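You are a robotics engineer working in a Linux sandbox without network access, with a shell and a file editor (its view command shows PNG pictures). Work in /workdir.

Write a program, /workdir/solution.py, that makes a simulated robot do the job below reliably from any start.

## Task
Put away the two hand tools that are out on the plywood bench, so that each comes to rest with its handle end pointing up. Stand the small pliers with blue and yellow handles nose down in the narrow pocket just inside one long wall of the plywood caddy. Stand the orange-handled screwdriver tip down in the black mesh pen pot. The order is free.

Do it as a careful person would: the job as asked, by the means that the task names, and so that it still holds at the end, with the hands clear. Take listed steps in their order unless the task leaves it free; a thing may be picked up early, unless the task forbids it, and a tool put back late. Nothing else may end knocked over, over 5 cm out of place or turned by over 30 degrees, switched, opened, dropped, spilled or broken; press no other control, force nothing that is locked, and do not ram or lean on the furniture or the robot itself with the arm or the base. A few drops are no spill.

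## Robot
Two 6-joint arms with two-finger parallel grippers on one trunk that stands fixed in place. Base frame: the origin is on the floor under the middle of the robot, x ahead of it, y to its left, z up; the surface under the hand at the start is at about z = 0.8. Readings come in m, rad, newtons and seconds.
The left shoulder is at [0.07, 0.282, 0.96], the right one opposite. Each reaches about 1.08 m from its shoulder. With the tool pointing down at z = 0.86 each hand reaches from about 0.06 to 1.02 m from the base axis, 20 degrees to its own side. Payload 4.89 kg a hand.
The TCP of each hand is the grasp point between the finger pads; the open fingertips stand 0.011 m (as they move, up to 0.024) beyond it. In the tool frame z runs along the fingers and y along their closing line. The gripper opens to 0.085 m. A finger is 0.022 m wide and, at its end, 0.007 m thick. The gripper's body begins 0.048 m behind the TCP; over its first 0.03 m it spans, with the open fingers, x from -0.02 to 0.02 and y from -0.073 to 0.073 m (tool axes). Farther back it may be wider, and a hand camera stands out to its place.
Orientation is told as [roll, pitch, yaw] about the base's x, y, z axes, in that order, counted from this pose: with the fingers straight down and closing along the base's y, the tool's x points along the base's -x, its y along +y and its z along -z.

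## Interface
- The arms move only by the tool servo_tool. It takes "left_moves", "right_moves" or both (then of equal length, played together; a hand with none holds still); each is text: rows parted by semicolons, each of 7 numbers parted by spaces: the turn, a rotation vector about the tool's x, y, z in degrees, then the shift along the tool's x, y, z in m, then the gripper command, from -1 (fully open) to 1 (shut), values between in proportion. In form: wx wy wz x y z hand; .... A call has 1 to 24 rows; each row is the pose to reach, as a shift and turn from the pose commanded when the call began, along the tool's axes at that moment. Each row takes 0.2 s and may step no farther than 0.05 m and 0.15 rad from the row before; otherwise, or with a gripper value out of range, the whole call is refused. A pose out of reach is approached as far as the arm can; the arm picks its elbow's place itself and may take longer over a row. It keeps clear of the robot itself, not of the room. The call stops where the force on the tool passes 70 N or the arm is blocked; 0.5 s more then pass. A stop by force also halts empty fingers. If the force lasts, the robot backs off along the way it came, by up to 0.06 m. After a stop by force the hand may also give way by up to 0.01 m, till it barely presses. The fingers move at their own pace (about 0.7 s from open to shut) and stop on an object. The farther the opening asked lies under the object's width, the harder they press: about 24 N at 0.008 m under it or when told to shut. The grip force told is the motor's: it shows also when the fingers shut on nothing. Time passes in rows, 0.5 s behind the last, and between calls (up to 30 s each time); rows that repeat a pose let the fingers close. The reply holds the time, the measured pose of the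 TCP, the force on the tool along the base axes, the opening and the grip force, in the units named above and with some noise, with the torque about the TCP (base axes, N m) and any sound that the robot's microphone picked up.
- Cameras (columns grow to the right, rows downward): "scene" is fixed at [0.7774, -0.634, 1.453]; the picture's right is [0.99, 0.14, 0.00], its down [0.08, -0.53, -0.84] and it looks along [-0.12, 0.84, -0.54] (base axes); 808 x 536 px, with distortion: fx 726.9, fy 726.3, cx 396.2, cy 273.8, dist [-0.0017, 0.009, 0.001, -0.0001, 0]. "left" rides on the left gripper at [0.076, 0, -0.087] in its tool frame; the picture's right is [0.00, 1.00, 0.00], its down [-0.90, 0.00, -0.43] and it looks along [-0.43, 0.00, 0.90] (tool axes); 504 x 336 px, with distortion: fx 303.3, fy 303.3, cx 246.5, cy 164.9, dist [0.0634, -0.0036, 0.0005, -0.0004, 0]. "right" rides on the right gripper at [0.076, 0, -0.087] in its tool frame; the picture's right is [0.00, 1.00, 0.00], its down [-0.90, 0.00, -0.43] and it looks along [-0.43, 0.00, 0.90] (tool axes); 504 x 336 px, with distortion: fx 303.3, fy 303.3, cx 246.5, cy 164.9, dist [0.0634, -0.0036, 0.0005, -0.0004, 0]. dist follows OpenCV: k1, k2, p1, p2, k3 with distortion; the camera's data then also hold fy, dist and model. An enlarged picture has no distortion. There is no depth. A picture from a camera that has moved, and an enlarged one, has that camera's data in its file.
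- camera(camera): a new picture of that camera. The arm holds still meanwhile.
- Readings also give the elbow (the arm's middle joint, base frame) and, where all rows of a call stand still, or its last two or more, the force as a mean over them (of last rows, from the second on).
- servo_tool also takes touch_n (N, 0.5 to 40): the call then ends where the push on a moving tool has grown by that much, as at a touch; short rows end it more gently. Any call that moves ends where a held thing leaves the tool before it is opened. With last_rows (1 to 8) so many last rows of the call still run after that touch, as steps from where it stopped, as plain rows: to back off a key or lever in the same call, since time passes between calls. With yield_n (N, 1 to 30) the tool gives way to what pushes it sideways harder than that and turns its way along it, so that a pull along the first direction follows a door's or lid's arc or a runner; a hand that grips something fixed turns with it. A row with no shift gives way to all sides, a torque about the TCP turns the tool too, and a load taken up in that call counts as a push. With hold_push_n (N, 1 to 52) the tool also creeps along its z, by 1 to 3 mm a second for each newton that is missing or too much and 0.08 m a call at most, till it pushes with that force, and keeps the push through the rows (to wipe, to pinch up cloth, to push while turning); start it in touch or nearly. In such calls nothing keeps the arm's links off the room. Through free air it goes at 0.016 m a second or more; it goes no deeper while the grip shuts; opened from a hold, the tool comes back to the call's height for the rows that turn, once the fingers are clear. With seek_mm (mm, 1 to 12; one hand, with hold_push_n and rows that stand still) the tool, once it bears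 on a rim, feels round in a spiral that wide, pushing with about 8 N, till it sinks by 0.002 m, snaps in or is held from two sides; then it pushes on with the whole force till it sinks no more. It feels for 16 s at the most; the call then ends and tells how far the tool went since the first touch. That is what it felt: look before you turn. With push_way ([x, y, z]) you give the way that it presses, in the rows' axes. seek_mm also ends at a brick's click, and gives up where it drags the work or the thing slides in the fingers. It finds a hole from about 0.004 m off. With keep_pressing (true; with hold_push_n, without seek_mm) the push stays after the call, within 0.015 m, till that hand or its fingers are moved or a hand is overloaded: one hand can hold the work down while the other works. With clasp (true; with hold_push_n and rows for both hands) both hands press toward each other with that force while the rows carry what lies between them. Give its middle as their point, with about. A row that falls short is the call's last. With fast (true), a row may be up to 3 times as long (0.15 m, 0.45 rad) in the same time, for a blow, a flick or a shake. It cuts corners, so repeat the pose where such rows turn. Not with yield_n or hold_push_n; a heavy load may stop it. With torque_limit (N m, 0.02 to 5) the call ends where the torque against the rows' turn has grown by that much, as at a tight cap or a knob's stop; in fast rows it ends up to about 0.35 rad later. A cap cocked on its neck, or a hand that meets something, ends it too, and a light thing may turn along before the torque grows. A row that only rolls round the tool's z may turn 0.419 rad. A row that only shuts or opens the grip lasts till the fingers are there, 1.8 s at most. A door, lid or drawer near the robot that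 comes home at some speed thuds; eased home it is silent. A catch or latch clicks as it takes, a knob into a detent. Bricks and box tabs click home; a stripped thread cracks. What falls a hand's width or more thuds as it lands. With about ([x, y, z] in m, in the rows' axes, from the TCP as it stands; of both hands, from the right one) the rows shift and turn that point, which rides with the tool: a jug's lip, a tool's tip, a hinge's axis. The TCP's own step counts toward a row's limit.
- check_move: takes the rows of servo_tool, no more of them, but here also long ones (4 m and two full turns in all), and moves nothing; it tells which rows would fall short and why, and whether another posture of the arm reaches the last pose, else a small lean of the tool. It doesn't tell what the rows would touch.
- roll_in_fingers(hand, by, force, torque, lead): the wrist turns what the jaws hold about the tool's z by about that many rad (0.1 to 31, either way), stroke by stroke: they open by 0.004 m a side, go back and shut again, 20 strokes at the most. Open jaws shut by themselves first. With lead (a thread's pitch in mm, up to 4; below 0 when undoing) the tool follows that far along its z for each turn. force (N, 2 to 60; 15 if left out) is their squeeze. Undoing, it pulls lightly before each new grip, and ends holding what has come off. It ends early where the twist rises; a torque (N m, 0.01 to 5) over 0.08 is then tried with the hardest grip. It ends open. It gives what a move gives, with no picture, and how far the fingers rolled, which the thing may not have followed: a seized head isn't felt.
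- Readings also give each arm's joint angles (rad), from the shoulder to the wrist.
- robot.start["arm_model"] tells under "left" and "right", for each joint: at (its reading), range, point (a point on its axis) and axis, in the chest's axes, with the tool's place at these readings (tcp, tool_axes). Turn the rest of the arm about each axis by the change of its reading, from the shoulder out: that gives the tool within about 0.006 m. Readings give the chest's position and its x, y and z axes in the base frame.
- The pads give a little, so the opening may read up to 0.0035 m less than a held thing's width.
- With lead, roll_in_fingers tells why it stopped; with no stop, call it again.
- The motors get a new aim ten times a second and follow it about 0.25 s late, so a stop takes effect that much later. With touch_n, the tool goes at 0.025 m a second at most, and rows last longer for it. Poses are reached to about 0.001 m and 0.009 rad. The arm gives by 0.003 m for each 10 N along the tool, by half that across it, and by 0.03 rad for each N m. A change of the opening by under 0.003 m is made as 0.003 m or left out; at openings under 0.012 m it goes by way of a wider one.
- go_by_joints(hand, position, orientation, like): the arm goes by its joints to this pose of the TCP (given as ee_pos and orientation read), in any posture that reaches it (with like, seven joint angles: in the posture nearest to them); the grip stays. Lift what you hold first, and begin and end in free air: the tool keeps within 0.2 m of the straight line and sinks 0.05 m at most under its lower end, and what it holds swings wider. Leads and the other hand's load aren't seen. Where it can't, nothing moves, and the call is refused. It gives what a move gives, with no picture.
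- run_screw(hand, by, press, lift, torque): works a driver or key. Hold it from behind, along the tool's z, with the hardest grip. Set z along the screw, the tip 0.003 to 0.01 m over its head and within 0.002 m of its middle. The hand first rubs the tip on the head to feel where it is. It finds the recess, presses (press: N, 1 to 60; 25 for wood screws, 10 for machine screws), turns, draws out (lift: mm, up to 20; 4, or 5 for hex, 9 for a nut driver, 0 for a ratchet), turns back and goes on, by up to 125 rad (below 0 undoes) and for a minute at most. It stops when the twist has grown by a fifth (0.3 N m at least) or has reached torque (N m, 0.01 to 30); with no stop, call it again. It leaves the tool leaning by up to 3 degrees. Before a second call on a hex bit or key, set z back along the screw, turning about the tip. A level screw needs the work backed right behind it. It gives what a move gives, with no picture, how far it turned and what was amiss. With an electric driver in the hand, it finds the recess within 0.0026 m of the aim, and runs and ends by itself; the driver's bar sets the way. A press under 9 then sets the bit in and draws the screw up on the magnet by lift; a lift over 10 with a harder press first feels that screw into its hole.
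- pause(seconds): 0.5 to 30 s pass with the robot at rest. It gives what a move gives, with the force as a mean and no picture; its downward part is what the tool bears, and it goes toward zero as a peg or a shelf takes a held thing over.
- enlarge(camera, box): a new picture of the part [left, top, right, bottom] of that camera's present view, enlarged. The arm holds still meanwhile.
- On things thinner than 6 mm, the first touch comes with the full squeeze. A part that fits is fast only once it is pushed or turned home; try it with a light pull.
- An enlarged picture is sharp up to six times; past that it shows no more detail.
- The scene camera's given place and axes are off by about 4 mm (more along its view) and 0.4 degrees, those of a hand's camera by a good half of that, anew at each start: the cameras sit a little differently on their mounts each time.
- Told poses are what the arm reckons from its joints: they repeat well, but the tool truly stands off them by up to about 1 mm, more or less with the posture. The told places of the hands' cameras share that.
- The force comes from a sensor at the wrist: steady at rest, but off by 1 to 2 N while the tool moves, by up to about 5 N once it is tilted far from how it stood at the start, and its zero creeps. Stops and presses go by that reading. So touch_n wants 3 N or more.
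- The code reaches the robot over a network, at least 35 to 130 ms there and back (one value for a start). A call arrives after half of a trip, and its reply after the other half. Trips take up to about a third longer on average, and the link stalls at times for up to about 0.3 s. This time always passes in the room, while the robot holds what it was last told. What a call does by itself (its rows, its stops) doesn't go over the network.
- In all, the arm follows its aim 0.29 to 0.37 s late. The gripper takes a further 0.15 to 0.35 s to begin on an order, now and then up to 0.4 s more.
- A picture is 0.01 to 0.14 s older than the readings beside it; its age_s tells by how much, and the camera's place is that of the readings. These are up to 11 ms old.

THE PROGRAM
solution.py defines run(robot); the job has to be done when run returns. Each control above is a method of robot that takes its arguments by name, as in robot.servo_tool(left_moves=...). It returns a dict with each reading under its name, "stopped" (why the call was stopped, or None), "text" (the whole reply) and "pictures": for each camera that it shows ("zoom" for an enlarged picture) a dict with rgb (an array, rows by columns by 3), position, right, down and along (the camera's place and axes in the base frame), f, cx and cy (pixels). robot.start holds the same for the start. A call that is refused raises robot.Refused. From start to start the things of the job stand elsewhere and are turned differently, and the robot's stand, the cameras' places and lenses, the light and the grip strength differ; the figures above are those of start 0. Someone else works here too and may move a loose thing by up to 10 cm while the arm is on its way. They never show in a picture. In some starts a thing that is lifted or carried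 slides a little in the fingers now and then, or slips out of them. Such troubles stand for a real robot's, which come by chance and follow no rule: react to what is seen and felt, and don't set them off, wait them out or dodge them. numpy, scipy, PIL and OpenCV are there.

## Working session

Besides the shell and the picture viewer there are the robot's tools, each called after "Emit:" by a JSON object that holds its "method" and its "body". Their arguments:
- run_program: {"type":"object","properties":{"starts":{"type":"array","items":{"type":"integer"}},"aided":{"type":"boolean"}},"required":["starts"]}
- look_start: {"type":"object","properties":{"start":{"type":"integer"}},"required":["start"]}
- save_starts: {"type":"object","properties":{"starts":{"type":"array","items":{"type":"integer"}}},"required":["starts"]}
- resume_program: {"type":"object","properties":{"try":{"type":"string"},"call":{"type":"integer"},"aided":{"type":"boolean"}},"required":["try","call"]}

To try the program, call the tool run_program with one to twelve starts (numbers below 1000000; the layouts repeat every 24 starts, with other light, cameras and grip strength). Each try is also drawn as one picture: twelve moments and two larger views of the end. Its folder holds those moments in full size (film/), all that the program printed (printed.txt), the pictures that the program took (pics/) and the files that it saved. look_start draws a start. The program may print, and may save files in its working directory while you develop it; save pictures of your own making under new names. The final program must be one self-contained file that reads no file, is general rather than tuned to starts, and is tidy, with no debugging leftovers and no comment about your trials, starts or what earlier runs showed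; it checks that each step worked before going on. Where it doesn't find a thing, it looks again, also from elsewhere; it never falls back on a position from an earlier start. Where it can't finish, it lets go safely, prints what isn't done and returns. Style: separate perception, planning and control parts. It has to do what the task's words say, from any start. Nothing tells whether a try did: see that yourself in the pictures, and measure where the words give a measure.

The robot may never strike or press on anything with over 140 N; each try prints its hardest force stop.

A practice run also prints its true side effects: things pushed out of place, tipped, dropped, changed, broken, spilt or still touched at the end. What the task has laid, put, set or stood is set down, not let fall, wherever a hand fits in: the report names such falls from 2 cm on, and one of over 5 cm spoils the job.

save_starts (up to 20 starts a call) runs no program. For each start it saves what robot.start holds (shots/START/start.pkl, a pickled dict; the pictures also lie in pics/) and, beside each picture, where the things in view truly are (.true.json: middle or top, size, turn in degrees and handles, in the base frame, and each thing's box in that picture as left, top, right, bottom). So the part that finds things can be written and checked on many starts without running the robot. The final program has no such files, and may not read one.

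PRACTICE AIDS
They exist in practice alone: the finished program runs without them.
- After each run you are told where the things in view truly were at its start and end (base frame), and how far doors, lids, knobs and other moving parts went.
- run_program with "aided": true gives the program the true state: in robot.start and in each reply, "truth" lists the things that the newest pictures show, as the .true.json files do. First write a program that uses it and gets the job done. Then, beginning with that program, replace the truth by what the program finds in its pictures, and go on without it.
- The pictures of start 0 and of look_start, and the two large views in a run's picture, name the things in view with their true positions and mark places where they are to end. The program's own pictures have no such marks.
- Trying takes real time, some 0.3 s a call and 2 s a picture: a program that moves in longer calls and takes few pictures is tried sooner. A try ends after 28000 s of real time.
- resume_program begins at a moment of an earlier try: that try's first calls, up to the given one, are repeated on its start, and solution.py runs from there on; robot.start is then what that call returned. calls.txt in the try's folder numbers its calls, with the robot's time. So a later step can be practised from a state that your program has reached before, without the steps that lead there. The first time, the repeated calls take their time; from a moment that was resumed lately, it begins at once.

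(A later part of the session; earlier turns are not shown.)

Emit:
{"method": "run_program", "body": {"starts": [24,25,27,28,29,31,33,35,39,43,45,46], "aided": true}}

```text
start 24: the program ran to its end; ended at 158 s after 73 calls; force stops 0; side effects: none; picture: runs/009_start24/film.png
truly, at the start (base frame, m): small pliers middle [0.79, 0.05, 0.856], turned -95.0 degrees; front pocket of the caddy top [0.967, 0.068, 0.804], turned -90.0 degrees; cross screwdriver middle [0.616, 0.2, 0.815], turned -178.0 degrees; pen pot middle [0.866, -0.002, 0.849], turned -77.0 degrees; laptop lid middle [0.604, -0.286, 0.813], turned to -0.0 degrees (shut 0.0, open 125.0); laptop middle [0.604, -0.286, 0.805], turned -90.0 degrees; sponge middle [0.71, 0.33, 0.816]; pliers handle middle [0.792, 0.072, 0.872], turned to 0.0 degrees (shut 0.0, open 28.0)
truly, at the end (base frame, m): small pliers middle [0.968, 0.062, 0.861], turned -90.0 degrees; front pocket of the caddy top [0.967, 0.068, 0.804], turned -90.0 degrees; cross screwdriver middle [0.898, -0.01, 0.904], turned 171.0 degrees; pen pot middle [0.866, -0.002, 0.849], turned -76.0 degrees; laptop lid middle [0.604, -0.286, 0.813], turned to -0.0 degrees (shut 0.0, open 125.0); laptop middle [0.604, -0.286, 0.805], turned -90.0 degrees
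truly, parts that move: laptop lid turns from 0 (shut) to 125 (open) degrees: -0 at the start, -0 to -0 on the way, -0 at the end; pliers handle turns from 0 (shut) to 28 (open) degrees: 0 at the start, 0 to 0 on the way, 0 at the end
Done: the pliers in the caddy.
Done: the screwdriver in the pen pot.

start 25: the program ran to its end; ended at 286 s after 133 calls; force stops 0; side effects: none; picture: runs/009_start25/film.png
truly, at the start (base frame, m): small pliers middle [0.853, -0.092, 0.856], turned -11.0 degrees; front pocket of the caddy top [1.017, 0.068, 0.804], turned -90.0 degrees; cross screwdriver middle [0.904, 0.272, 0.815], turned -93.0 degrees; pen pot middle [0.752, -0.015, 0.849], turned 33.0 degrees; laptop lid middle [0.654, -0.286, 0.813], turned to -0.0 degrees (shut 0.0, open 125.0); laptop middle [0.654, -0.286, 0.805], turned -90.0 degrees; pliers handle middle [0.831, -0.088, 0.872], turned to 0.0 degrees (shut 0.0, open 28.0); sponge middle [0.76, 0.33, 0.816]
truly, at the end (base frame, m): small pliers middle [0.892, -0.024, 0.806], turned 38.0 degrees; front pocket of the caddy top [1.017, 0.068, 0.804], turned -90.0 degrees; cross screwdriver middle [0.904, 0.272, 0.815], turned -93.0 degrees; pen pot middle [0.752, -0.015, 0.849], turned 33.0 degrees
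truly, parts that move: laptop lid turns from 0 (shut) to 125 (open) degrees: -0 at the start, -0 to -0 on the way, -0 at the end; pliers handle turns from 0 (shut) to 28 (open) degrees: 0 at the start, 0 to 0 on the way, 0 at the end
the left hand's move ended early: stopped in row 19 (left hand): the held thing left the tool; the commanded pose is now the measured one
no clear way to take the pliers to the caddy
no clear way to take the pliers to the caddy
no clear way to take the pliers to the caddy
no clear way to take the pliers to the caddy
no clear way to take the pliers to the caddy
no clear way to take the screwdriver to the pen pot
no clear way to take the screwdriver to the pen pot
no clear way to take the screwdriver to the pen pot
no clear way to take the screwdriver to the pen pot
no clear way to take the screwdriver to the pen pot
no clear way to take the screwdriver to the pen pot
NOT done: the pliers in the caddy.
NOT done: the screwdriver in the pen pot.

start 27: the program ran to its end; ended at 156 s after 72 calls; force stops 0; side effects: none; picture: runs/009_start27/film.png
truly, at the start (base frame, m): small pliers middle [0.52, -0.036, 0.856], turned 57.0 degrees; front pocket of the caddy top [0.917, 0.068, 0.804], turned -90.0 degrees; cross screwdriver middle [0.779, 0.221, 0.815], turned -10.0 degrees; pen pot middle [0.607, 0.049, 0.849], turned -157.0 degrees; pliers handle middle [0.508, -0.055, 0.872], turned to 0.0 degrees (shut 0.0, open 28.0); laptop lid middle [0.554, -0.287, 0.813], turned to -0.0 degrees (shut 0.0, open 125.0); laptop middle [0.554, -0.287, 0.805], turned -90.0 degrees; sponge middle [0.66, 0.33, 0.816]
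truly, at the end (base frame, m): small pliers middle [0.918, 0.08, 0.86], turned 90.0 degrees; front pocket of the caddy top [0.917, 0.068, 0.804], turned -90.0 degrees; cross screwdriver middle [0.625, 0.076, 0.904], turned -116.0 degrees; pen pot middle [0.607, 0.049, 0.849], turned -157.0 degrees; laptop lid middle [0.554, -0.287, 0.813], turned to -0.0 degrees (shut 0.0, open 125.0); laptop middle [0.554, -0.287, 0.805], turned -90.0 degrees
truly, parts that move: pliers handle turns from 0 (shut) to 28 (open) degrees: 0 at the start, 0 to 0 on the way, 0 at the end; laptop lid turns from 0 (shut) to 125 (open) degrees: -0 at the start, -0 to -0 on the way, -0 at the end
Done: the pliers in the caddy.
Done: the screwdriver in the pen pot.

start 28: the program ran to its end; ended at 63 s after 28 calls; force stops 0; side effects: none; picture: runs/009_start28/film.png
truly, at the start (base frame, m): small pliers middle [0.457, 0.075, 0.856], turned 153.0 degrees; front pocket of the caddy top [0.917, 0.018, 0.804], turned -90.0 degrees; cross screwdriver middle [0.823, 0.035, 0.815], turned 81.0 degrees; pen pot middle [0.728, -0.112, 0.849], turned 100.0 degrees; pliers handle middle [0.477, 0.065, 0.872], turned to 0.0 degrees (shut 0.0, open 28.0); sponge middle [0.66, 0.28, 0.816]; full white filament spool middle [0.92, 0.37, 1.273], turned -90.0 degrees
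truly, at the end (base frame, m): small pliers middle [0.918, 0.012, 0.861], turned -90.0 degrees; front pocket of the caddy top [0.917, 0.018, 0.804], turned -90.0 degrees; cross screwdriver middle [0.823, 0.035, 0.815], turned 81.0 degrees; pen pot middle [0.728, -0.112, 0.849], turned 100.0 degrees; pliers handle middle [0.917, 0.036, 0.875], turned to 0.1 degrees (shut 0.0, open 28.0); coiled usb lead middle [0.973, -0.019, 0.866], turned 5.0 degrees; plywood caddy middle [0.974, 0.05, 0.833], turned -90.0 degrees; roll of black tape middle [1.028, 0.085, 0.961], turned -90.0 degrees; short coiled lead middle [0.978, 0.132, 0.826], turned -20.0 degrees; short coiled lead middle [0.974, 0.138, 0.811], turned -90.0 degrees; glue stick middle [0.86, 0.3, 0.848], turned -90.0 degrees; sponge middle [0.66, 0.28, 0.816]; beaker of water middle [0.9, 0.385, 0.847], turned -90.0 degrees; lab beaker middle [0.99, 0.38, 0.847], turned -90.0 degrees
truly, parts that move: pliers handle turns from 0 (shut) to 28 (open) degrees: 0 at the start, 0 to 0.1 on the way, 0.1 at the end; laptop lid turns from 0 (shut) to 125 (open) degrees: -0 at the start, -0 to -0 on the way, -0 at the end
the right hand has no clear way back
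the right hand has no clear way back
the right hand has no clear way back
the right hand has no clear way back
the right hand has no clear way back
the right hand has no clear way back
the right hand has no clear way back
the right hand has no clear way back
the right hand has no clear way back
the right hand has no clear way back
the right hand has no clear way back
the right hand has no clear way back
the right hand has no clear way back
Done: the pliers in the caddy.
NOT done: the screwdriver in the pen pot.

start 29: the program ran to its end; ended at 302 s after 142 calls; force stops 0; side effects: none; picture: runs/009_start29/film.png
truly, at the start (base frame, m): small pliers middle [0.679, -0.187, 0.856], turned -57.0 degrees; front pocket of the caddy top [1.017, -0.032, 0.804], turned -90.0 degrees; cross screwdriver middle [0.826, -0.01, 0.815], turned 145.0 degrees; pen pot middle [0.914, -0.151, 0.849], turned -73.0 degrees; laptop lid middle [0.654, -0.387, 0.813], turned to -0.0 degrees (shut 0.0, open 125.0); laptop middle [0.654, -0.387, 0.805], turned -90.0 degrees; pliers handle middle [0.667, -0.168, 0.872], turned to 0.0 degrees (shut 0.0, open 28.0)
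truly, at the end (base frame, m): small pliers middle [0.5, -0.011, 0.806], turned -88.0 degrees; front pocket of the caddy top [1.017, -0.032, 0.804], turned -90.0 degrees; cross screwdriver middle [0.941, -0.168, 0.904], turned 146.0 degrees; pen pot middle [0.914, -0.151, 0.849], turned -73.0 degrees; coiled usb lead middle [1.073, -0.07, 0.866], turned 0.0 degrees; plywood caddy middle [1.073, 0.0, 0.833], turned -90.0 degrees; roll of black tape middle [1.129, 0.034, 0.961], turned -90.0 degrees; short coiled lead middle [1.078, 0.082, 0.826], turned -20.0 degrees; short coiled lead middle [1.074, 0.088, 0.811], turned -90.0 degrees; laptop lid middle [0.654, -0.387, 0.813], turned to -0.0 degrees (shut 0.0, open 125.0); laptop middle [0.654, -0.387, 0.805], turned -90.0 degrees; glue stick middle [0.96, 0.25, 0.848], turned -90.0 degrees; sponge middle [0.76, 0.23, 0.816]; pliers handle middle [0.515, 0.011, 0.806], turned to 0.0 degrees (shut 0.0, open 28.0)
truly, parts that move: laptop lid turns from 0 (shut) to 125 (open) degrees: -0 at the start, -0 to -0 on the way, -0 at the end; pliers handle turns from 0 (shut) to 28 (open) degrees: 0 at the start, 0 to 0 on the way, 0 at the end
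no clear way to carry the pliers
the pliers is not where it was seen before
the pliers is not where it was seen before
the pliers is not where it was seen before
the pliers is not where it was seen before
the pliers is not where it was seen before
the right hand's move ended early: it fell short of its goal
the right hand's move ended early: it fell short of its goal
the right hand's move ended early: it fell short of its goal
the right hand's move ended early: it fell short of its goal
the right hand's move ended early: it fell short of its goal
the right hand's move ended early: it fell short of its goal
the right hand's move ended early: it fell short of its goal
NOT done: the pliers in the caddy.
Done: the screwdriver in the pen pot.

start 31: the program ran to its end; ended at 168 s after 82 calls; force stops 0; side effects: none; picture: runs/009_start31/film.png
truly, at the start (base frame, m): small pliers middle [0.645, -0.101, 0.856], turned -138.0 degrees; front pocket of the caddy top [0.967, -0.032, 0.804], turned -90.0 degrees; cross screwdriver middle [0.648, -0.038, 0.815], turned 3.0 degrees; pen pot middle [0.81, -0.201, 0.849], turned -109.0 degrees; laptop lid middle [0.604, -0.386, 0.813], turned to -0.0 degrees (shut 0.0, open 125.0); laptop middle [0.604, -0.386, 0.805], turned -90.0 degrees; pliers handle middle [0.662, -0.086, 0.872], turned to 0.0 degrees (shut 0.0, open 28.0)
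truly, at the end (base frame, m): small pliers middle [0.968, -0.038, 0.861], turned -90.0 degrees; front pocket of the caddy top [0.967, -0.032, 0.804], turned -90.0 degrees; cross screwdriver middle [0.84, -0.213, 0.904], turned 150.0 degrees; pen pot middle [0.81, -0.201, 0.849], turned -109.0 degrees; laptop lid middle [0.604, -0.386, 0.813], turned to -0.0 degrees (shut 0.0, open 125.0); laptop middle [0.604, -0.386, 0.805], turned -90.0 degrees
truly, parts that move: laptop lid turns from 0 (shut) to 125 (open) degrees: -0 at the start, -0 to -0 on the way, -0 at the end; pliers handle turns from 0 (shut) to 28 (open) degrees: 0 at the start, 0 to 0 on the way, 0 at the end
Done: the pliers in the caddy.
Done: the screwdriver in the pen pot.

start 33: the program ran to its end; ended at 156 s after 69 calls; force stops 0; side effects: none; picture: runs/009_start33/film.png
truly, at the start (base frame, m): small pliers middle [0.561, 0.011, 0.856], turned -100.0 degrees; front pocket of the caddy top [0.917, 0.018, 0.804], turned -90.0 degrees; cross screwdriver middle [0.782, 0.087, 0.815], turned -78.0 degrees; pen pot middle [0.528, -0.072, 0.849], turned -169.0 degrees; pliers handle middle [0.565, 0.033, 0.872], turned to 0.0 degrees (shut 0.0, open 28.0); sponge middle [0.66, 0.28, 0.816]; laptop lid middle [0.554, -0.337, 0.813], turned to -0.0 degrees (shut 0.0, open 125.0); laptop middle [0.554, -0.337, 0.805], turned -90.0 degrees
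truly, at the end (base frame, m): small pliers middle [0.916, 0.011, 0.861], turned -90.0 degrees; front pocket of the caddy top [0.917, 0.018, 0.804], turned -90.0 degrees; cross screwdriver middle [0.56, -0.079, 0.904], turned 174.0 degrees; pen pot middle [0.528, -0.072, 0.849], turned -168.0 degrees; laptop lid middle [0.554, -0.337, 0.813], turned to -0.0 degrees (shut 0.0, open 125.0); laptop middle [0.554, -0.337, 0.805], turned -90.0 degrees
truly, parts that move: pliers handle turns from 0 (shut) to 28 (open) degrees: 0 at the start, 0 to 0 on the way, 0 at the end; laptop lid turns from 0 (shut) to 125 (open) degrees: -0 at the start, -0 to -0 on the way, -0 at the end
Done: the pliers in the caddy.
Done: the screwdriver in the pen pot.

start 35: the program ran to its end; ended at 256 s after 120 calls; force stops 0; side effects: none; picture: runs/009_start35/film.png
truly, at the start (base frame, m): small pliers middle [0.604, -0.15, 0.856], turned -150.0 degrees; front pocket of the caddy top [0.967, 0.018, 0.804], turned -90.0 degrees; cross screwdriver middle [0.823, 0.102, 0.815], turned 163.0 degrees; pen pot middle [0.626, -0.003, 0.849], turned -96.0 degrees; pliers handle middle [0.624, -0.138, 0.872], turned to 0.0 degrees (shut 0.0, open 28.0); laptop lid middle [0.604, -0.337, 0.813], turned to -0.0 degrees (shut 0.0, open 125.0); laptop middle [0.604, -0.337, 0.805], turned -90.0 degrees; sponge middle [0.71, 0.28, 0.816]; full white filament spool middle [0.97, 0.37, 1.273], turned -90.0 degrees
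truly, at the end (base frame, m): small pliers middle [0.968, 0.012, 0.861], turned -90.0 degrees; front pocket of the caddy top [0.967, 0.018, 0.804], turned -90.0 degrees; cross screwdriver middle [0.609, 0.026, 0.904], turned -61.0 degrees; pen pot middle [0.625, -0.001, 0.849], turned -95.0 degrees; laptop lid middle [0.604, -0.337, 0.813], turned to -0.0 degrees (shut 0.0, open 125.0); laptop middle [0.604, -0.337, 0.805], turned -90.0 degrees
truly, parts that move: pliers handle turns from 0 (shut) to 28 (open) degrees: 0 at the start, 0 to 0 on the way, 0 at the end; laptop lid turns from 0 (shut) to 125 (open) degrees: -0 at the start, -0 to -0 on the way, -0 at the end
the left hand's move ended early: stopped in row 6 (left hand): the held thing left the tool; the commanded pose is now the measured one
the left hand has no clear way back
the left hand's move ended early: stopped in row 6 (left hand): the held thing left the tool; the commanded pose is now the measured one
the left hand has no clear way back
Done: the pliers in the caddy.
Done: the screwdriver in the pen pot.

start 39: the program ran to its end; ended at 337 s after 146 calls; force stops 0; side effects: none; picture: runs/009_start39/film.png
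truly, at the start (base frame, m): small pliers middle [0.374, 0.041, 0.856], turned 35.0 degrees; front pocket of the caddy top [0.917, 0.018, 0.804], turned -90.0 degrees; cross screwdriver middle [0.796, 0.201, 0.815], turned 80.0 degrees; pen pot middle [0.829, -0.01, 0.849], turned 7.0 degrees; pliers handle middle [0.356, 0.028, 0.872], turned to 0.0 degrees (shut 0.0, open 28.0); sponge middle [0.66, 0.28, 0.816]; full white filament spool middle [0.92, 0.37, 1.273], turned -90.0 degrees; laptop lid middle [0.554, -0.336, 0.813], turned to -0.0 degrees (shut 0.0, open 125.0); laptop middle [0.554, -0.336, 0.805], turned -90.0 degrees
truly, at the end (base frame, m): small pliers middle [0.69, -0.23, 0.814], turned -126.0 degrees; cross screwdriver middle [0.796, 0.201, 0.815], turned 80.0 degrees; pen pot middle [0.829, -0.01, 0.849], turned 7.0 degrees; laptop lid middle [0.554, -0.336, 0.813], turned to -0.0 degrees (shut 0.0, open 125.0); laptop middle [0.554, -0.336, 0.805], turned -90.0 degrees
truly, parts that move: pliers handle turns from 0 (shut) to 28 (open) degrees: 0 at the start, 0 to 0 on the way, 0 at the end; laptop lid turns from 0 (shut) to 125 (open) degrees: -0 at the start, -0 to -0 on the way, -0 at the end
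no clear way to carry the pliers
the left hand's move ended early: stopped in row 7 (left hand): the held thing left the tool; the commanded pose is now the measured one
no clear way to take the pliers to the caddy
no clear way to take the pliers to the caddy
no clear way to take the pliers to the caddy
no clear way to take the pliers to the caddy
no clear way to take the screwdriver to the pen pot
no clear way to take the screwdriver to the pen pot
no clear way to take the screwdriver to the pen pot
no clear way to take the screwdriver to the pen pot
no clear way to take the screwdriver to the pen pot
no clear way to take the screwdriver to the pen pot
NOT done: the pliers in the caddy.
NOT done: the screwdriver in the pen pot.

start 43: the program ran to its end; ended at 325 s after 147 calls; force stops 0; side effects: none; picture: runs/009_start43/film.png
truly, at the start (base frame, m): small pliers middle [0.676, 0.033, 0.856], turned 45.0 degrees; front pocket of the caddy top [0.967, 0.068, 0.804], turned -90.0 degrees; cross screwdriver middle [0.744, 0.1, 0.815], turned -98.0 degrees; pen pot middle [0.894, 0.15, 0.849], turned -95.0 degrees; laptop lid middle [0.604, -0.287, 0.813], turned to -0.0 degrees (shut 0.0, open 125.0); pliers handle middle [0.661, 0.017, 0.872], turned to 0.0 degrees (shut 0.0, open 28.0); laptop middle [0.604, -0.287, 0.805], turned -90.0 degrees
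truly, at the end (base frame, m): small pliers middle [0.967, 0.079, 0.86], turned 90.0 degrees; front pocket of the caddy top [0.967, 0.068, 0.804], turned -90.0 degrees; cross screwdriver middle [0.915, 0.173, 0.904], turned -142.0 degrees; pen pot middle [0.894, 0.149, 0.849], turned -95.0 degrees; laptop lid middle [0.604, -0.287, 0.813], turned to -0.0 degrees (shut 0.0, open 125.0); laptop middle [0.604, -0.287, 0.805], turned -90.0 degrees
truly, parts that move: laptop lid turns from 0 (shut) to 125 (open) degrees: -0 at the start, -0 to -0 on the way, -0 at the end; pliers handle turns from 0 (shut) to 28 (open) degrees: 0 at the start, 0 to 0 on the way, 0 at the end
the screwdriver is not where it was seen before
the screwdriver was not found
the screwdriver was not found
the screwdriver was not found
the screwdriver was not found
Done: the pliers in the caddy.
NOT done: the screwdriver in the pen pot.

start 45: the program ran to its end; ended at 274 s after 126 calls; force stops 0; side effects: none; picture: runs/009_start45/film.png
truly, at the start (base frame, m): small pliers middle [0.618, 0.075, 0.856], turned -128.0 degrees; front pocket of the caddy top [1.017, 0.068, 0.804], turned -90.0 degrees; cross screwdriver middle [0.896, 0.191, 0.815], turned -45.0 degrees; pen pot middle [0.819, -0.052, 0.849], turned -15.0 degrees; pliers handle middle [0.631, 0.093, 0.872], turned to 0.0 degrees (shut 0.0, open 28.0); laptop lid middle [0.654, -0.287, 0.813], turned to -0.0 degrees (shut 0.0, open 125.0); laptop middle [0.654, -0.287, 0.805], turned -90.0 degrees; sponge middle [0.76, 0.33, 0.816]
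truly, at the end (base frame, m): small pliers middle [0.48, 0.198, 0.806], turned -98.0 degrees; front pocket of the caddy top [1.017, 0.068, 0.804], turned -90.0 degrees; cross screwdriver middle [0.85, -0.048, 0.904], turned 179.0 degrees; pen pot middle [0.818, -0.052, 0.849], turned -15.0 degrees; pliers handle middle [0.498, 0.218, 0.806], turned to 0.0 degrees (shut 0.0, open 28.0)
truly, parts that move: pliers handle turns from 0 (shut) to 28 (open) degrees: 0 at the start, 0 to 0 on the way, 0 at the end; laptop lid turns from 0 (shut) to 125 (open) degrees: -0 at the start, -0 to -0 on the way, -0 at the end
no clear way to carry the pliers
the pliers is not where it was seen before
no clear way to take the pliers to the caddy
no clear way to take the pliers to the caddy
no clear way to take the pliers to the caddy
no clear way to take the pliers to the caddy
NOT done: the pliers in the caddy.
Done: the screwdriver in the pen pot.

start 46: the program ran to its end; ended at 294 s after 136 calls; force stops 0; side effects: none; picture: runs/009_start46/film.png
truly, at the start (base frame, m): small pliers middle [0.7, 0.043, 0.856], turned -178.0 degrees; front pocket of the caddy top [0.967, 0.068, 0.804], turned -90.0 degrees; cross screwdriver middle [0.762, 0.082, 0.815], turned -90.0 degrees; pen pot middle [0.838, 0.107, 0.849], turned -97.0 degrees; laptop lid middle [0.604, -0.287, 0.813], turned to -0.0 degrees (shut 0.0, open 125.0); laptop middle [0.604, -0.287, 0.805], turned -90.0 degrees; sponge middle [0.71, 0.33, 0.816]; pliers handle middle [0.722, 0.043, 0.872], turned to 0.0 degrees (shut 0.0, open 28.0)
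truly, at the end (base frame, m): small pliers middle [0.968, 0.062, 0.861], turned -90.0 degrees; front pocket of the caddy top [0.967, 0.068, 0.804], turned -90.0 degrees; cross screwdriver middle [0.87, 0.109, 0.904], turned -175.0 degrees; pen pot middle [0.838, 0.107, 0.849], turned -96.0 degrees; laptop lid middle [0.604, -0.287, 0.813], turned to -0.0 degrees (shut 0.0, open 125.0); laptop middle [0.604, -0.287, 0.805], turned -90.0 degrees
truly, parts that move: laptop lid turns from 0 (shut) to 125 (open) degrees: -0 at the start, -0 to -0 on the way, -0 at the end; pliers handle turns from 0 (shut) to 28 (open) degrees: 0 at the start, 0 to 0 on the way, 0 at the end
the pliers was not found
the pliers was not found
the pliers was not found
the pliers was not found
no clear way to take the pliers to the caddy
NOT done: the pliers in the caddy.
Done: the screwdriver in the pen pot.
```

```bash
cd /workdir; cut -c1-200 runs/009_start24/log.txt
```

```text
survey []
   [1] t=3.0 left rows=11 pos=[0.4343 0.3401 1.2119] open=0.0853 F=[-1.1, 0.3, 1.0] stop=None 
   [2] t=6.0 right rows=11 pos=[ 0.4345 -0.3399  1.212 ] open=0.0853 F=[0.6, 0.1, -0.6] stop=None 
   [3] camera {'camera': 'scene'}
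   [4] camera {'camera': 'left'}
   [5] camera {'camera': 'right'}
  find_on_bench caddy: sup=0.58 ext=6.51 [0.968  0.0636 0.8   ] z[ 0. -0.  1.] y[-0.001  1.     0.   ] (1.1s)
  find_on_bench pen pot: sup=0.46 ext=1.60 [ 0.8671 -0.0045  0.8   ] z[-0. -0.  1.] y[0.126 0.992 0.   ] (0.8s)
  find_on_bench pliers: sup=0.72 ext=1.12 [0.7915 0.0561 0.8   ] z[-0. -0.  1.] y[-0.106 -0.994 -0.   ] (1.1s)
  find_among pliers: None (0.0s)
  find_on_bench screwdriver: sup=0.71 ext=1.50 [0.5154 0.1916 0.8155] z[0.999 0.05  0.   ] y[-0.05   0.999 -0.   ] (0.7s)
  find_among screwdriver: None (0.0s)
   [6] t=13.1 left rows=11 pos=[0.6482 0.1939 1.1383] open=0.0853 F=[-0.8, 1.2, 0.0] stop=None 
   [7] camera {'camera': 'left'}
   [8] t=16.2 right rows=11 pos=[ 0.6471 -0.1941  1.1389] open=0.0853 F=[-1.4, -0.4, 0.1] stop=None 
   [9] camera {'camera': 'right'}
  find_on_bench caddy: sup=0.55 ext=10.73 [0.9664 0.0648 0.8   ] z[-0. -0.  1.] y[0.001 1.    0.   ] (1.5s)
  find_on_bench pen pot: None (1.0s)
  find_on_bench pliers: sup=0.73 ext=1.78 [0.7903 0.0565 0.8   ] z[-0. -0.  1.] y[0.097 0.995 0.   ] (0.7s)
  find_among pliers: None (0.0s)
  find_on_bench screwdriver: sup=0.77 ext=2.51 [0.5141 0.1964 0.8155] z[1.    0.023 0.   ] y[-0.023  1.    -0.   ] (0.4s)
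   [10] t=22.3 left rows=8 pos=[0.496  0.257  1.1535] open=0.0853 F=[0.1, 1.0, -0.9] stop=None 
   [11] camera {'camera': 'left'}
   [12] t=24.8 right rows=8 pos=[ 0.4957 -0.2566  1.1538] open=0.0853 F=[-2.2, -0.1, -0.1] stop=None 
   [13] camera {'camera': 'right'}
  find_on_bench caddy: sup=0.55 ext=10.53 [0.9666 0.0649 0.8   ] z[-0. -0.  1.] y[0. 1. 0.] (1.9s)
  find_on_bench pen pot: None (1.5s)
  find_on_bench pliers: sup=0.73 ext=1.85 [0.7909 0.0565 0.8   ] z[-0. -0.  1.] y[0.084 0.996 0.   ] (1.0s)
  find_among pliers: None (0.0s)
  find_on_bench screwdriver: sup=0.77 ext=3.14 [0.5134 0.1988 0.8155] z[1.    0.009 0.   ] y[-0.009  1.    -0.   ] (0.6s)
   [14] t=33.0 left rows=10 pos=[0.4335 0.3397 1.2121] open=0.0853 F=[-0.7, 0.2, 0.7] stop=None 
   [15] t=35.9 right rows=10 pos=[ 0.4345 -0.3396  1.2112] open=0.0853 F=[0.3, 0.4, -0.1] stop=None 
take ['pliers']
choose_pick ['pliers']
  pick left cost=2.54 pen=0.16 open=0.072 grip=[-0.009   0.      0.1027] z[ 0.719  0.    -0.695] y[ 0. -1.  0.] (1.5s)
   [16] t=38.7 left rows=1 pos=[0.4336 0.3396 1.2121] open=0.0724 F=[-1.1, 0.3, 0.8] stop=None 
   [17] t=44.2 left rows=24 pos=[0.7281 0.0734 0.952 ] open=0.0724 F=[-0.7, -0.4, 2.2] stop=None 
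   [18] t=45.5 left rows=3 pos=[0.7422 0.0606 0.941 ] open=0.0724 F=[-0.8, -0.3, 2.1] stop=None 
   [19] camera {'camera': 'left'}
  find_again pliers: sup=0.86 ext=0.26 [0.7927 0.0548 0.8   ] z[-0. -0.  1.] y[0.099 0.995 0.   ] (0.0s)
   [20] t=49.3 left rows=14 pos=[0.7842 0.055  0.9025] open=0.0724 F=[-1.5, -0.4, 2.8] stop=None 
   [21] camera {'camera': 'left'}
  find_again pliers: sup=0.81 ext=0.24 [0.7924 0.0552 0.8   ] z[-0. -0.  1.] y[0.128 0.992 0.   ] (0.0s)
   [22] t=51.6 left rows=1 pos=[0.7846 0.0552 0.9028] open=0.0481 F=[-0.9, -0.5, 2.1] stop=None 
lift ['left']
   [23] t=53.6 left rows=6 pos=[0.7844 0.0551 0.9323] open=0.0481 F=[-0.8, -0.5, 0.9] stop=None 
   [24] camera {'camera': 'left'}
  find_in_hand pliers: sup=0.76 ext=0.21 [0.7942 0.0548 0.8266] z[-0.013 -0.047  0.999] y[0.101 0.994 0.048] (0.1s)
insert ['left']
carry ['left']
   [25] t=56.6 left rows=10 pos=[0.9573 0.0762 0.9864] open=0.0481 F=[-1.2, -0.1, 1.3] stop=None 
   [26] camera {'camera': 'left'}
  find_in_hand pliers: sup=0.77 ext=0.22 [0.9645 0.063  0.8816] z[0.016 0.08  0.997] y[ 0.002  0.997 -0.08 ] (0.0s)
  find_pocket : sup=0.74 ext=1.24 [0.9688 0.0648 0.7991] z[ 0. -0.  1.] y[0.005 1.    0.   ] (0.0s)
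   [27] t=58.3 left rows=4 pos=[0.9599 0.0756 0.9832] open=0.0481 F=[-1.3, -0.5, 2.0] stop=None 
   [28] camera {'camera': 'left'}
  find_in_hand pliers: sup=0.77 ext=0.21 [0.9689 0.0616 0.8791] z[-0.002  0.089  0.996] y[ 0.003  0.996 -0.089] (0.0s)
  find_pocket : sup=0.77 ext=1.21 [0.9688 0.0649 0.7995] z[ 0. -0.  1.] y[0.007 1.    0.   ] (0.0s)
   [29] t=62.0 left rows=14 pos=[0.9598 0.0756 0.926 ] open=0.0481 F=[-0.9, -0.1, 1.7] stop=None 
   [30] camera {'camera': 'left'}
  find_in_hand pliers: sup=0.73 ext=0.22 [0.9682 0.0617 0.822 ] z[0.003 0.085 0.996] y[ 0.006  0.996 -0.085] (0.1s)
  find_pocket : sup=0.78 ext=1.19 [0.9688 0.0647 0.7985] z[ 0.    -0.001  1.   ] y[0.007 1.    0.001] (0.0s)
   [31] t=67.6 left rows=24 pos=[0.9605 0.0755 0.9064] open=0.0481 F=[-1.2, -0.2, 3.0] stop=stopped in row 24 (left hand): the force on the tool changed by as much as was asked; the commanded pose now
release ['left']
   [32] t=68.9 left rows=1 pos=[0.9605 0.0755 0.9064] open=0.0567 F=[-1.4, -0.2, 2.4] stop=None 
   [33] t=71.3 left rows=8 pos=[0.9306 0.0799 0.9462] open=0.0567 F=[-1.0, -0.4, 1.9] stop=None 
survey []
   [34] t=76.9 left rows=24 pos=[0.4335 0.3395 1.2099] open=0.0567 F=[-1.2, 1.0, 0.9] stop=None 
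   [35] camera {'camera': 'scene'}
   [36] camera {'camera': 'left'}
   [37] camera {'camera': 'right'}
   [38] t=80.3 left rows=11 pos=[0.648  0.1954 1.1384] open=0.0567 F=[-0.9, 1.3, -0.2] stop=None 
   [39] camera {'camera': 'left'}
   [40] t=83.4 right rows=11 pos=[ 0.6481 -0.1948  1.138 ] open=0.0853 F=[-1.6, -0.5, -0.4] stop=None 
   [41] camera {'camera': 'right'}
  find_on_bench caddy: sup=0.50 ext=10.13 [0.9662 0.0638 0.8   ] z[-0. -0.  1.] y[-0.003  1.     0.   ] (1.4s)
  find_on_bench pen pot: sup=0.45 ext=2.78 [ 0.8653 -0.0043  0.8   ] z[-0. -0.  1.] y[0.292 0.956 0.   ] (1.0s)
  find_on_bench pliers: sup=0.51 ext=1.75 [0.9704 0.0732 0.8   ] z[0. 0. 1.] y[-0.026  1.    -0.   ] (1.4s)
  find_among pliers: sup=0.57 ext=1.80 [0.9703 0.0603 0.7993] z[0.004 0.13  0.992] y[-0.004  0.992 -0.13 ] (0.2s)
  find_on_bench screwdriver: sup=0.74 ext=2.52 [0.5143 0.1914 0.8155] z[0.999 0.053 0.   ] y[-0.053  0.999 -0.   ] (0.4s)
  find_among screwdriver: None (0.0s)
   [42] t=91.2 left rows=11 pos=[0.4346 0.3398 1.2128] open=0.0567 F=[-1.3, 0.1, 0.6] stop=None 
   [43] t=94.2 right rows=11 pos=[ 0.4345 -0.3398  1.2116] open=0.0853 F=[0.4, 0.0, 0.3] stop=None 
take ['screwdriver']
choose_pick ['screwdriver']
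  pick left cost=2.72 pen=2.17 open=0.059 grip=[-0.0115  0.      0.156 ] z[ 0.996  0.    -0.087] y[-0.  1.  0.] (2.4s)
   [44] t=98.2 left rows=1 pos=[0.4347 0.3398 1.2128] open=0.0597 F=[-1.5, 0.3, 0.9] stop=None 
   [45] t=102.4 left rows=17 pos=[0.6702 0.1997 0.8801] open=0.0597 F=[-0.6, 0.9, -0.5] stop=None 
   [46] camera {'camera': 'left'}
  find_again screwdriver: sup=0.97 ext=0.39 [0.5126 0.2006 0.8155] z[1.    0.018 0.   ] y[-0.018  1.    -0.   ] (0.0s)
   [47] t=106.1 left rows=14 pos=[0.6692 0.2036 0.8277] open=0.0597 F=[-0.4, 0.6, 0.1] stop=None 
   [48] camera {'camera': 'left'}
  find_again screwdriver: sup=0.93 ext=0.34 [0.5123 0.2003 0.8155] z[1.    0.021 0.   ] y[-0.021  1.    -0.   ] (0.0s)
   [49] t=108.5 left rows=1 pos=[0.6692 0.2035 0.8281] open=0.0335 F=[-1.3, 0.7, 2.8] stop=None 
lift ['left']
   [50] t=110.5 left rows=6 pos=[0.6688 0.2039 0.8579] open=0.0335 F=[-0.5, 0.7, -1.5] stop=None 
   [51] camera {'camera': 'left'}
  find_in_hand screwdriver: sup=0.92 ext=0.32 [0.5114 0.1985 0.8471] z[ 0.999  0.044 -0.005] y[-0.043  0.997  0.061] (0.0s)
insert ['left']
carry ['left']
   [52] t=114.8 left rows=17 pos=[ 0.8999 -0.0129  1.0704] open=0.0335 F=[-1.8, -0.1, 1.7] stop=None 
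   [53] camera {'camera': 'left'}
   [54] camera {'camera': 'right'}
   [55] camera {'camera': 'scene'}
  find_in_hand screwdriver: sup=0.64 ext=1.02 [ 0.8727 -0.0095  0.9131] z[ 0.253 -0.038  0.967] y[ 0.16   0.987 -0.003] (1.2s)
  find_again pen pot: sup=0.50 ext=0.98 [ 0.8684 -0.0046  0.8   ] z[-0. -0.  1.] y[0.563 0.826 0.   ] (0.1s)
   [56] t=121.4 left rows=21 pos=[ 0.9011 -0.0111  0.9801] open=0.0335 F=[-1.8, 0.3, 2.0] stop=None 
   [57] camera {'camera': 'left'}
   [58] camera {'camera': 'right'}
   [59] camera {'camera': 'scene'}
  find_in_hand screwdriver: sup=0.69 ext=0.93 [ 0.8645 -0.0019  0.8269] z[ 0.307 -0.08   0.948] y[0.157 0.987 0.032] (1.2s)
  find_again pen pot: sup=0.49 ext=0.83 [ 0.8689 -0.0025  0.8   ] z[-0.  0.  1.] y[0.859 0.512 0.   ] (0.1s)
   [60] t=128.6 left rows=24 pos=[ 0.9024 -0.0078  0.9651] open=0.0335 F=[-2.1, 0.3, 2.3] stop=None 
   [61] t=131.1 left rows=13 pos=[ 0.9019 -0.0081  0.9589] open=0.0335 F=[-1.9, 0.3, 3.9] stop=stopped in row 10 (left hand): the force on the tool changed by as much as was asked; the commanded pose 
release ['left']
   [62] t=132.5 left rows=1 pos=[ 0.9019 -0.0081  0.959 ] open=0.0416 F=[-2.2, 0.4, 2.9] stop=None 
   [63] t=134.8 left rows=8 pos=[0.8644 0.0073 0.9884] open=0.0416 F=[-1.6, 0.4, 2.3] stop=None 
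survey []
   [64] t=140.0 left rows=22 pos=[0.4353 0.3424 1.2105] open=0.0416 F=[-1.3, 0.4, 0.6] stop=None 
   [65] camera {'camera': 'scene'}
   [66] camera {'camera': 'left'}
   [67] camera {'camera': 'right'}
   [68] t=143.4 left rows=11 pos=[0.6485 0.1942 1.138 ] open=0.0416 F=[-1.5, 1.7, -0.4] stop=None 
   [69] camera {'camera': 'left'}
   [70] t=146.5 right rows=11 pos=[ 0.648  -0.1947  1.1383] open=0.0853 F=[-1.7, -0.4, -0.5] stop=None 
   [71] camera {'camera': 'right'}
  find_on_bench caddy: sup=0.45 ext=9.81 [0.9658 0.0648 0.8   ] z[-0. -0.  1.] y[-0.002  1.     0.   ] (1.3s)
  find_on_bench pen pot: sup=0.42 ext=2.65 [ 0.8638 -0.0033  0.8   ] z[-0. -0.  1.] y[0.421 0.907 0.   ] (0.9s)
  find_on_bench pliers: sup=0.54 ext=1.83 [0.9705 0.0728 0.8   ] z[0. 0. 1.] y[-0.022  1.    -0.   ] (1.2s)
  find_among pliers: sup=0.55 ext=1.89 [0.9649 0.0645 0.7997] z[0.055 0.084 0.995] y[-0.048  0.996 -0.082] (0.2s)
  find_on_bench screwdriver: None (0.9s)
  find_among screwdriver: sup=0.63 ext=2.09 [ 0.8292 -0.0016  0.8257] z[ 0.678 -0.102  0.728] y[ 0.192  0.98  -0.042] (0.5s)
   [72] t=155.0 left rows=11 pos=[0.4339 0.3404 1.2109] open=0.0416 F=[-1.6, 0.9, 0.6] stop=None 
   [73] t=158.0 right rows=11 pos=[ 0.435  -0.3395  1.2131] open=0.0853 F=[0.7, 0.2, -0.1] stop=None 
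```

```bash
cd /workdir; for s in 25 28; do echo == $s; grep -v "camera {" runs/009_start$s/log.txt | cut -c1-170 | awk '/^take/{n++} n>=1 && n<=2' | head -60; done
```

```text
== 25
take ['pliers']
choose_pick ['pliers']
  pick left cost=6.40 pen=0.48 open=0.072 grip=[-0.0101  0.      0.1014] z[ 0.809  0.    -0.588] y[ 0. -1.  0.] (3.8s)
   [12] t=31.4 left rows=1 pos=[0.4345 0.3401 1.2117] open=0.0726 F=[-2.5, 2.2, -0.4] stop=None 
   [13] t=37.4 left rows=24 pos=[0.5922 0.141  1.0948] open=0.0726 F=[-0.4, -0.3, 1.4] stop=None 
   [14] t=41.1 left rows=14 pos=[ 0.8512 -0.0379  0.9341] open=0.0726 F=[-3.1, 2.1, 2.7] stop=None 
  find_again pliers: sup=0.89 ext=0.29 [ 0.8434 -0.089   0.8   ] z[-0.  0.  1.] y[ 0.979 -0.203  0.   ] (0.1s)
   [16] t=45.0 left rows=14 pos=[ 0.8457 -0.079   0.901 ] open=0.0726 F=[-2.6, 2.9, 3.0] stop=None 
  find_again pliers: sup=0.66 ext=0.27 [ 0.8433 -0.0881  0.8   ] z[0. 0. 1.] y[ 0.982 -0.19   0.   ] (0.0s)
   [18] t=47.5 left rows=1 pos=[ 0.8457 -0.0789  0.9012] open=0.0475 F=[-2.7, 2.6, 2.6] stop=None 
lift ['left']
   [19] t=49.6 left rows=6 pos=[ 0.8457 -0.0791  0.9312] open=0.0475 F=[-3.0, 1.9, 1.4] stop=None 
  find_in_hand pliers: sup=0.68 ext=0.26 [ 0.8429 -0.0906  0.8284] z[-0.005  0.017  1.   ] y[ 0.982 -0.189  0.008] (0.3s)
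insert ['left']
carry ['left']
   [21] t=54.7 left rows=24 pos=[ 0.8973 -0.0231  0.917 ] open=0.0061 F=[-3.4, 2.9, 0.8] stop=stopped in row 19 (left hand): the held thing left the tool; the commanded p
 SETBACK in carry: the left hand's move ended early: stopped in row 19 (left hand): the held thing left the tool; the commanded pose is now the measured one
 SETBACK in insert: the left hand's move ended early: stopped in row 19 (left hand): the held thing left the tool; the commanded pose is now the measured one
recover []
lay_down ['left']
lift ['left']
   [22] t=56.7 left rows=6 pos=[ 0.8973 -0.0226  0.9467] open=0.0 F=[-2.7, 3.1, 0.1] stop=None 
carry ['left']
   [23] t=59.8 left rows=10 pos=[0.7734 0.1585 0.8613] open=0.0 F=[-1.0, 0.9, -1.1] stop=None 
   [24] t=62.4 left rows=9 pos=[0.7546 0.1575 0.918 ] open=0.0 F=[-0.7, 1.6, -1.6] stop=None 
survey []
   [25] t=66.9 left rows=18 pos=[0.4338 0.34   1.2108] open=0.0 F=[-2.5, 2.4, -0.3] stop=None 
   [29] t=70.6 left rows=11 pos=[0.6479 0.1956 1.1378] open=0.0 F=[-1.4, 1.2, 0.4] stop=None 
   [31] t=73.8 right rows=11 pos=[ 0.6481 -0.1946  1.1382] open=0.0851 F=[0.1, 0.0, 0.3] stop=None 
  find_on_bench caddy: sup=0.59 ext=8.84 [1.0136 0.0642 0.8   ] z[0. 0. 1.] y[ 0.001  1.    -0.   ] (1.4s)
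  find_on_bench pen pot: sup=0.72 ext=2.71 [ 0.7487 -0.0178  0.8   ] z[-0.  0.  1.] y[-0.029  1.    -0.   ] (0.6s)
  find_on_bench pliers: sup=0.82 ext=1.56 [ 0.9173 -0.078   0.8045] z[-0.622  0.783  0.017] y[-0.783 -0.622  0.   ] (0.7s)
  find_among pliers: None (0.0s)
  find_on_bench screwdriver: sup=0.82 ext=2.13 [0.8887 0.1689 0.8155] z[0.096 0.995 0.   ] y[-0.995  0.096 -0.   ] (0.5s)
  find_among screwdriver: None (0.2s)
   [33] t=80.7 left rows=11 pos=[0.4342 0.3382 1.2131] open=0.0 F=[-1.7, 2.4, -0.4] stop=None 
   [34] t=83.8 right rows=11 pos=[ 0.4343 -0.3387  1.2134] open=0.0851 F=[-0.3, -0.7, 0.4] stop=None 
take ['pliers']
choose_pick ['pliers']
 SETBACK in choose_pick: no clear way to take the pliers to the caddy
 SETBACK in take: no clear way to take the pliers to the caddy
recover []
survey []
   [38] t=87.6 left rows=11 pos=[0.6479 0.195  1.1378] open=0.0 F=[-1.4, 1.1, 0.9] stop=None 
   [40] t=90.9 right rows=11 pos=[ 0.6488 -0.1951  1.1383] open=0.0851 F=[0.1, 0.0, 0.1] stop=None 
  find_on_bench caddy: sup=0.58 ext=8.85 [1.0136 0.0641 0.8   ] z[0. 0. 1.] y[-0.  1. -0.] (1.4s)
  find_on_bench pen pot: sup=0.72 ext=2.73 [ 0.7488 -0.0179  0.8   ] z[-0.  0.  1.] y[-0.033  0.999 -0.   ] (0.6s)
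  find_on_bench pliers: sup=0.79 ext=1.57 [ 0.9168 -0.0782  0.8045] z[-0.621  0.783  0.017] y[-0.783 -0.621  0.   ] (0.7s)
  find_among pliers: None (0.0s)
  find_on_bench screwdriver: sup=0.82 ext=2.13 [0.8893 0.1684 0.8155] z[0.094 0.996 0.   ] y[-0.996  0.094 -0.   ] (0.4s)
  find_among screwdriver: None (0.0s)
   [42] t=97.5 left rows=11 pos=[0.4347 0.3386 1.2126] open=0.0 F=[-2.1, 2.2, -0.3] stop=None 
   [43] t=100.6 right rows=11 pos=[ 0.4341 -0.3394  1.2116] open=0.0851 F=[-0.5, -0.7, 0.8] stop=None 
== 28
take ['pliers']
choose_pick ['pliers']
  pick right cost=4.15 pen=0.16 open=0.072 grip=[-0.009   0.      0.1027] z[ 0.719  0.    -0.695] y[ 0. -1.  0.] (2.9s)
   [12] t=30.8 right rows=1 pos=[ 0.4346 -0.3395  1.2123] open=0.0724 F=[0.2, 0.3, 1.0] stop=None 
   [13] t=35.5 right rows=20 pos=[0.4871 0.1087 0.9406] open=0.0724 F=[-0.8, -0.2, -1.5] stop=None 
  find_again pliers: sup=0.82 ext=0.26 [0.4652 0.067  0.8   ] z[-0. -0.  1.] y[ 0.895 -0.446  0.   ] (0.0s)
   [15] t=39.2 right rows=14 pos=[0.4693 0.0747 0.9028] open=0.0724 F=[-0.4, -0.2, -0.7] stop=None 
  find_again pliers: sup=0.73 ext=0.24 [0.4661 0.0684 0.8   ] z[-0.  0.  1.] y[ 0.889 -0.457  0.   ] (0.0s)
   [17] t=41.5 right rows=1 pos=[0.4692 0.0749 0.903 ] open=0.0476 F=[-0.1, 0.4, -0.6] stop=None 
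lift ['right']
   [18] t=43.4 right rows=6 pos=[0.4695 0.0751 0.9327] open=0.0476 F=[-0.9, -0.5, -1.8] stop=None 
  find_in_hand pliers: sup=0.72 ext=0.22 [0.466  0.0661 0.8318] z[0.018 0.014 1.   ] y[ 0.891 -0.453 -0.01 ] (0.3s)
insert ['right']
carry ['right']
   [20] t=49.5 right rows=24 pos=[0.9089 0.0178 0.9801] open=0.048 F=[0.6, 0.4, 0.0] stop=None 
  find_in_hand pliers: sup=0.82 ext=0.23 [0.9158 0.0104 0.8799] z[0.026 0.095 0.995] y[-0.03   0.995 -0.094] (0.0s)
  find_pocket : sup=0.76 ext=1.18 [0.9222 0.0199 0.8001] z[-0. -0.  1.] y[0. 1. 0.] (0.0s)
   [22] t=51.2 right rows=4 pos=[0.9125 0.0235 0.9798] open=0.048 F=[0.4, -0.1, 0.4] stop=None 
  find_in_hand pliers: sup=0.81 ext=0.23 [0.9232 0.0164 0.8797] z[-0.013  0.09   0.996] y[ 0.004  0.996 -0.09 ] (0.0s)
  find_pocket : sup=0.78 ext=1.17 [0.9216 0.02   0.8007] z[-0.    -0.001  1.   ] y[0.001 1.    0.001] (0.0s)
   [24] t=54.9 right rows=14 pos=[0.9125 0.0239 0.9229] open=0.048 F=[0.5, 0.9, -0.1] stop=None 
  find_in_hand pliers: sup=0.83 ext=0.23 [0.9202 0.0168 0.8232] z[0.014 0.089 0.996] y[ 0.025  0.996 -0.089] (0.0s)
  find_pocket : sup=0.87 ext=1.18 [0.9212 0.0196 0.801 ] z[-0.001 -0.001  1.   ] y[0.001 1.    0.001] (0.0s)
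   [26] t=59.5 right rows=24 pos=[0.9116 0.023  0.9105] open=0.048 F=[0.2, 0.1, 1.0] stop=stopped in row 19 (right hand): the force on the tool changed by as much as was 
release ['right']
   [27] t=60.8 right rows=1 pos=[0.9117 0.0229 0.9106] open=0.0564 F=[0.9, 0.8, 0.9] stop=None 
   [28] t=63.1 right rows=8 pos=[0.8822 0.0243 0.9512] open=0.0564 F=[1.0, 0.9, 0.6] stop=None 
survey []
 SETBACK in survey: the right hand has no clear way back
recover []
survey []
 SETBACK in survey: the right hand has no clear way back
recover []
survey []
 SETBACK in survey: the right hand has no clear way back
recover []
survey []
 SETBACK in survey: the right hand has no clear way back
recover []
survey []
 SETBACK in survey: the right hand has no clear way back
recover []
survey []
 SETBACK in survey: the right hand has no clear way back
recover []
survey []
 SETBACK in survey: the right hand has no clear way back
recover []
survey []
 SETBACK in survey: the right hand has no clear way back
recover []
survey []
 SETBACK in survey: the right hand has no clear way back
recover []
survey []
 SETBACK in survey: the right hand has no clear way back
recover []
survey []
 SETBACK in survey: the right hand has no clear way back
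recover []
```

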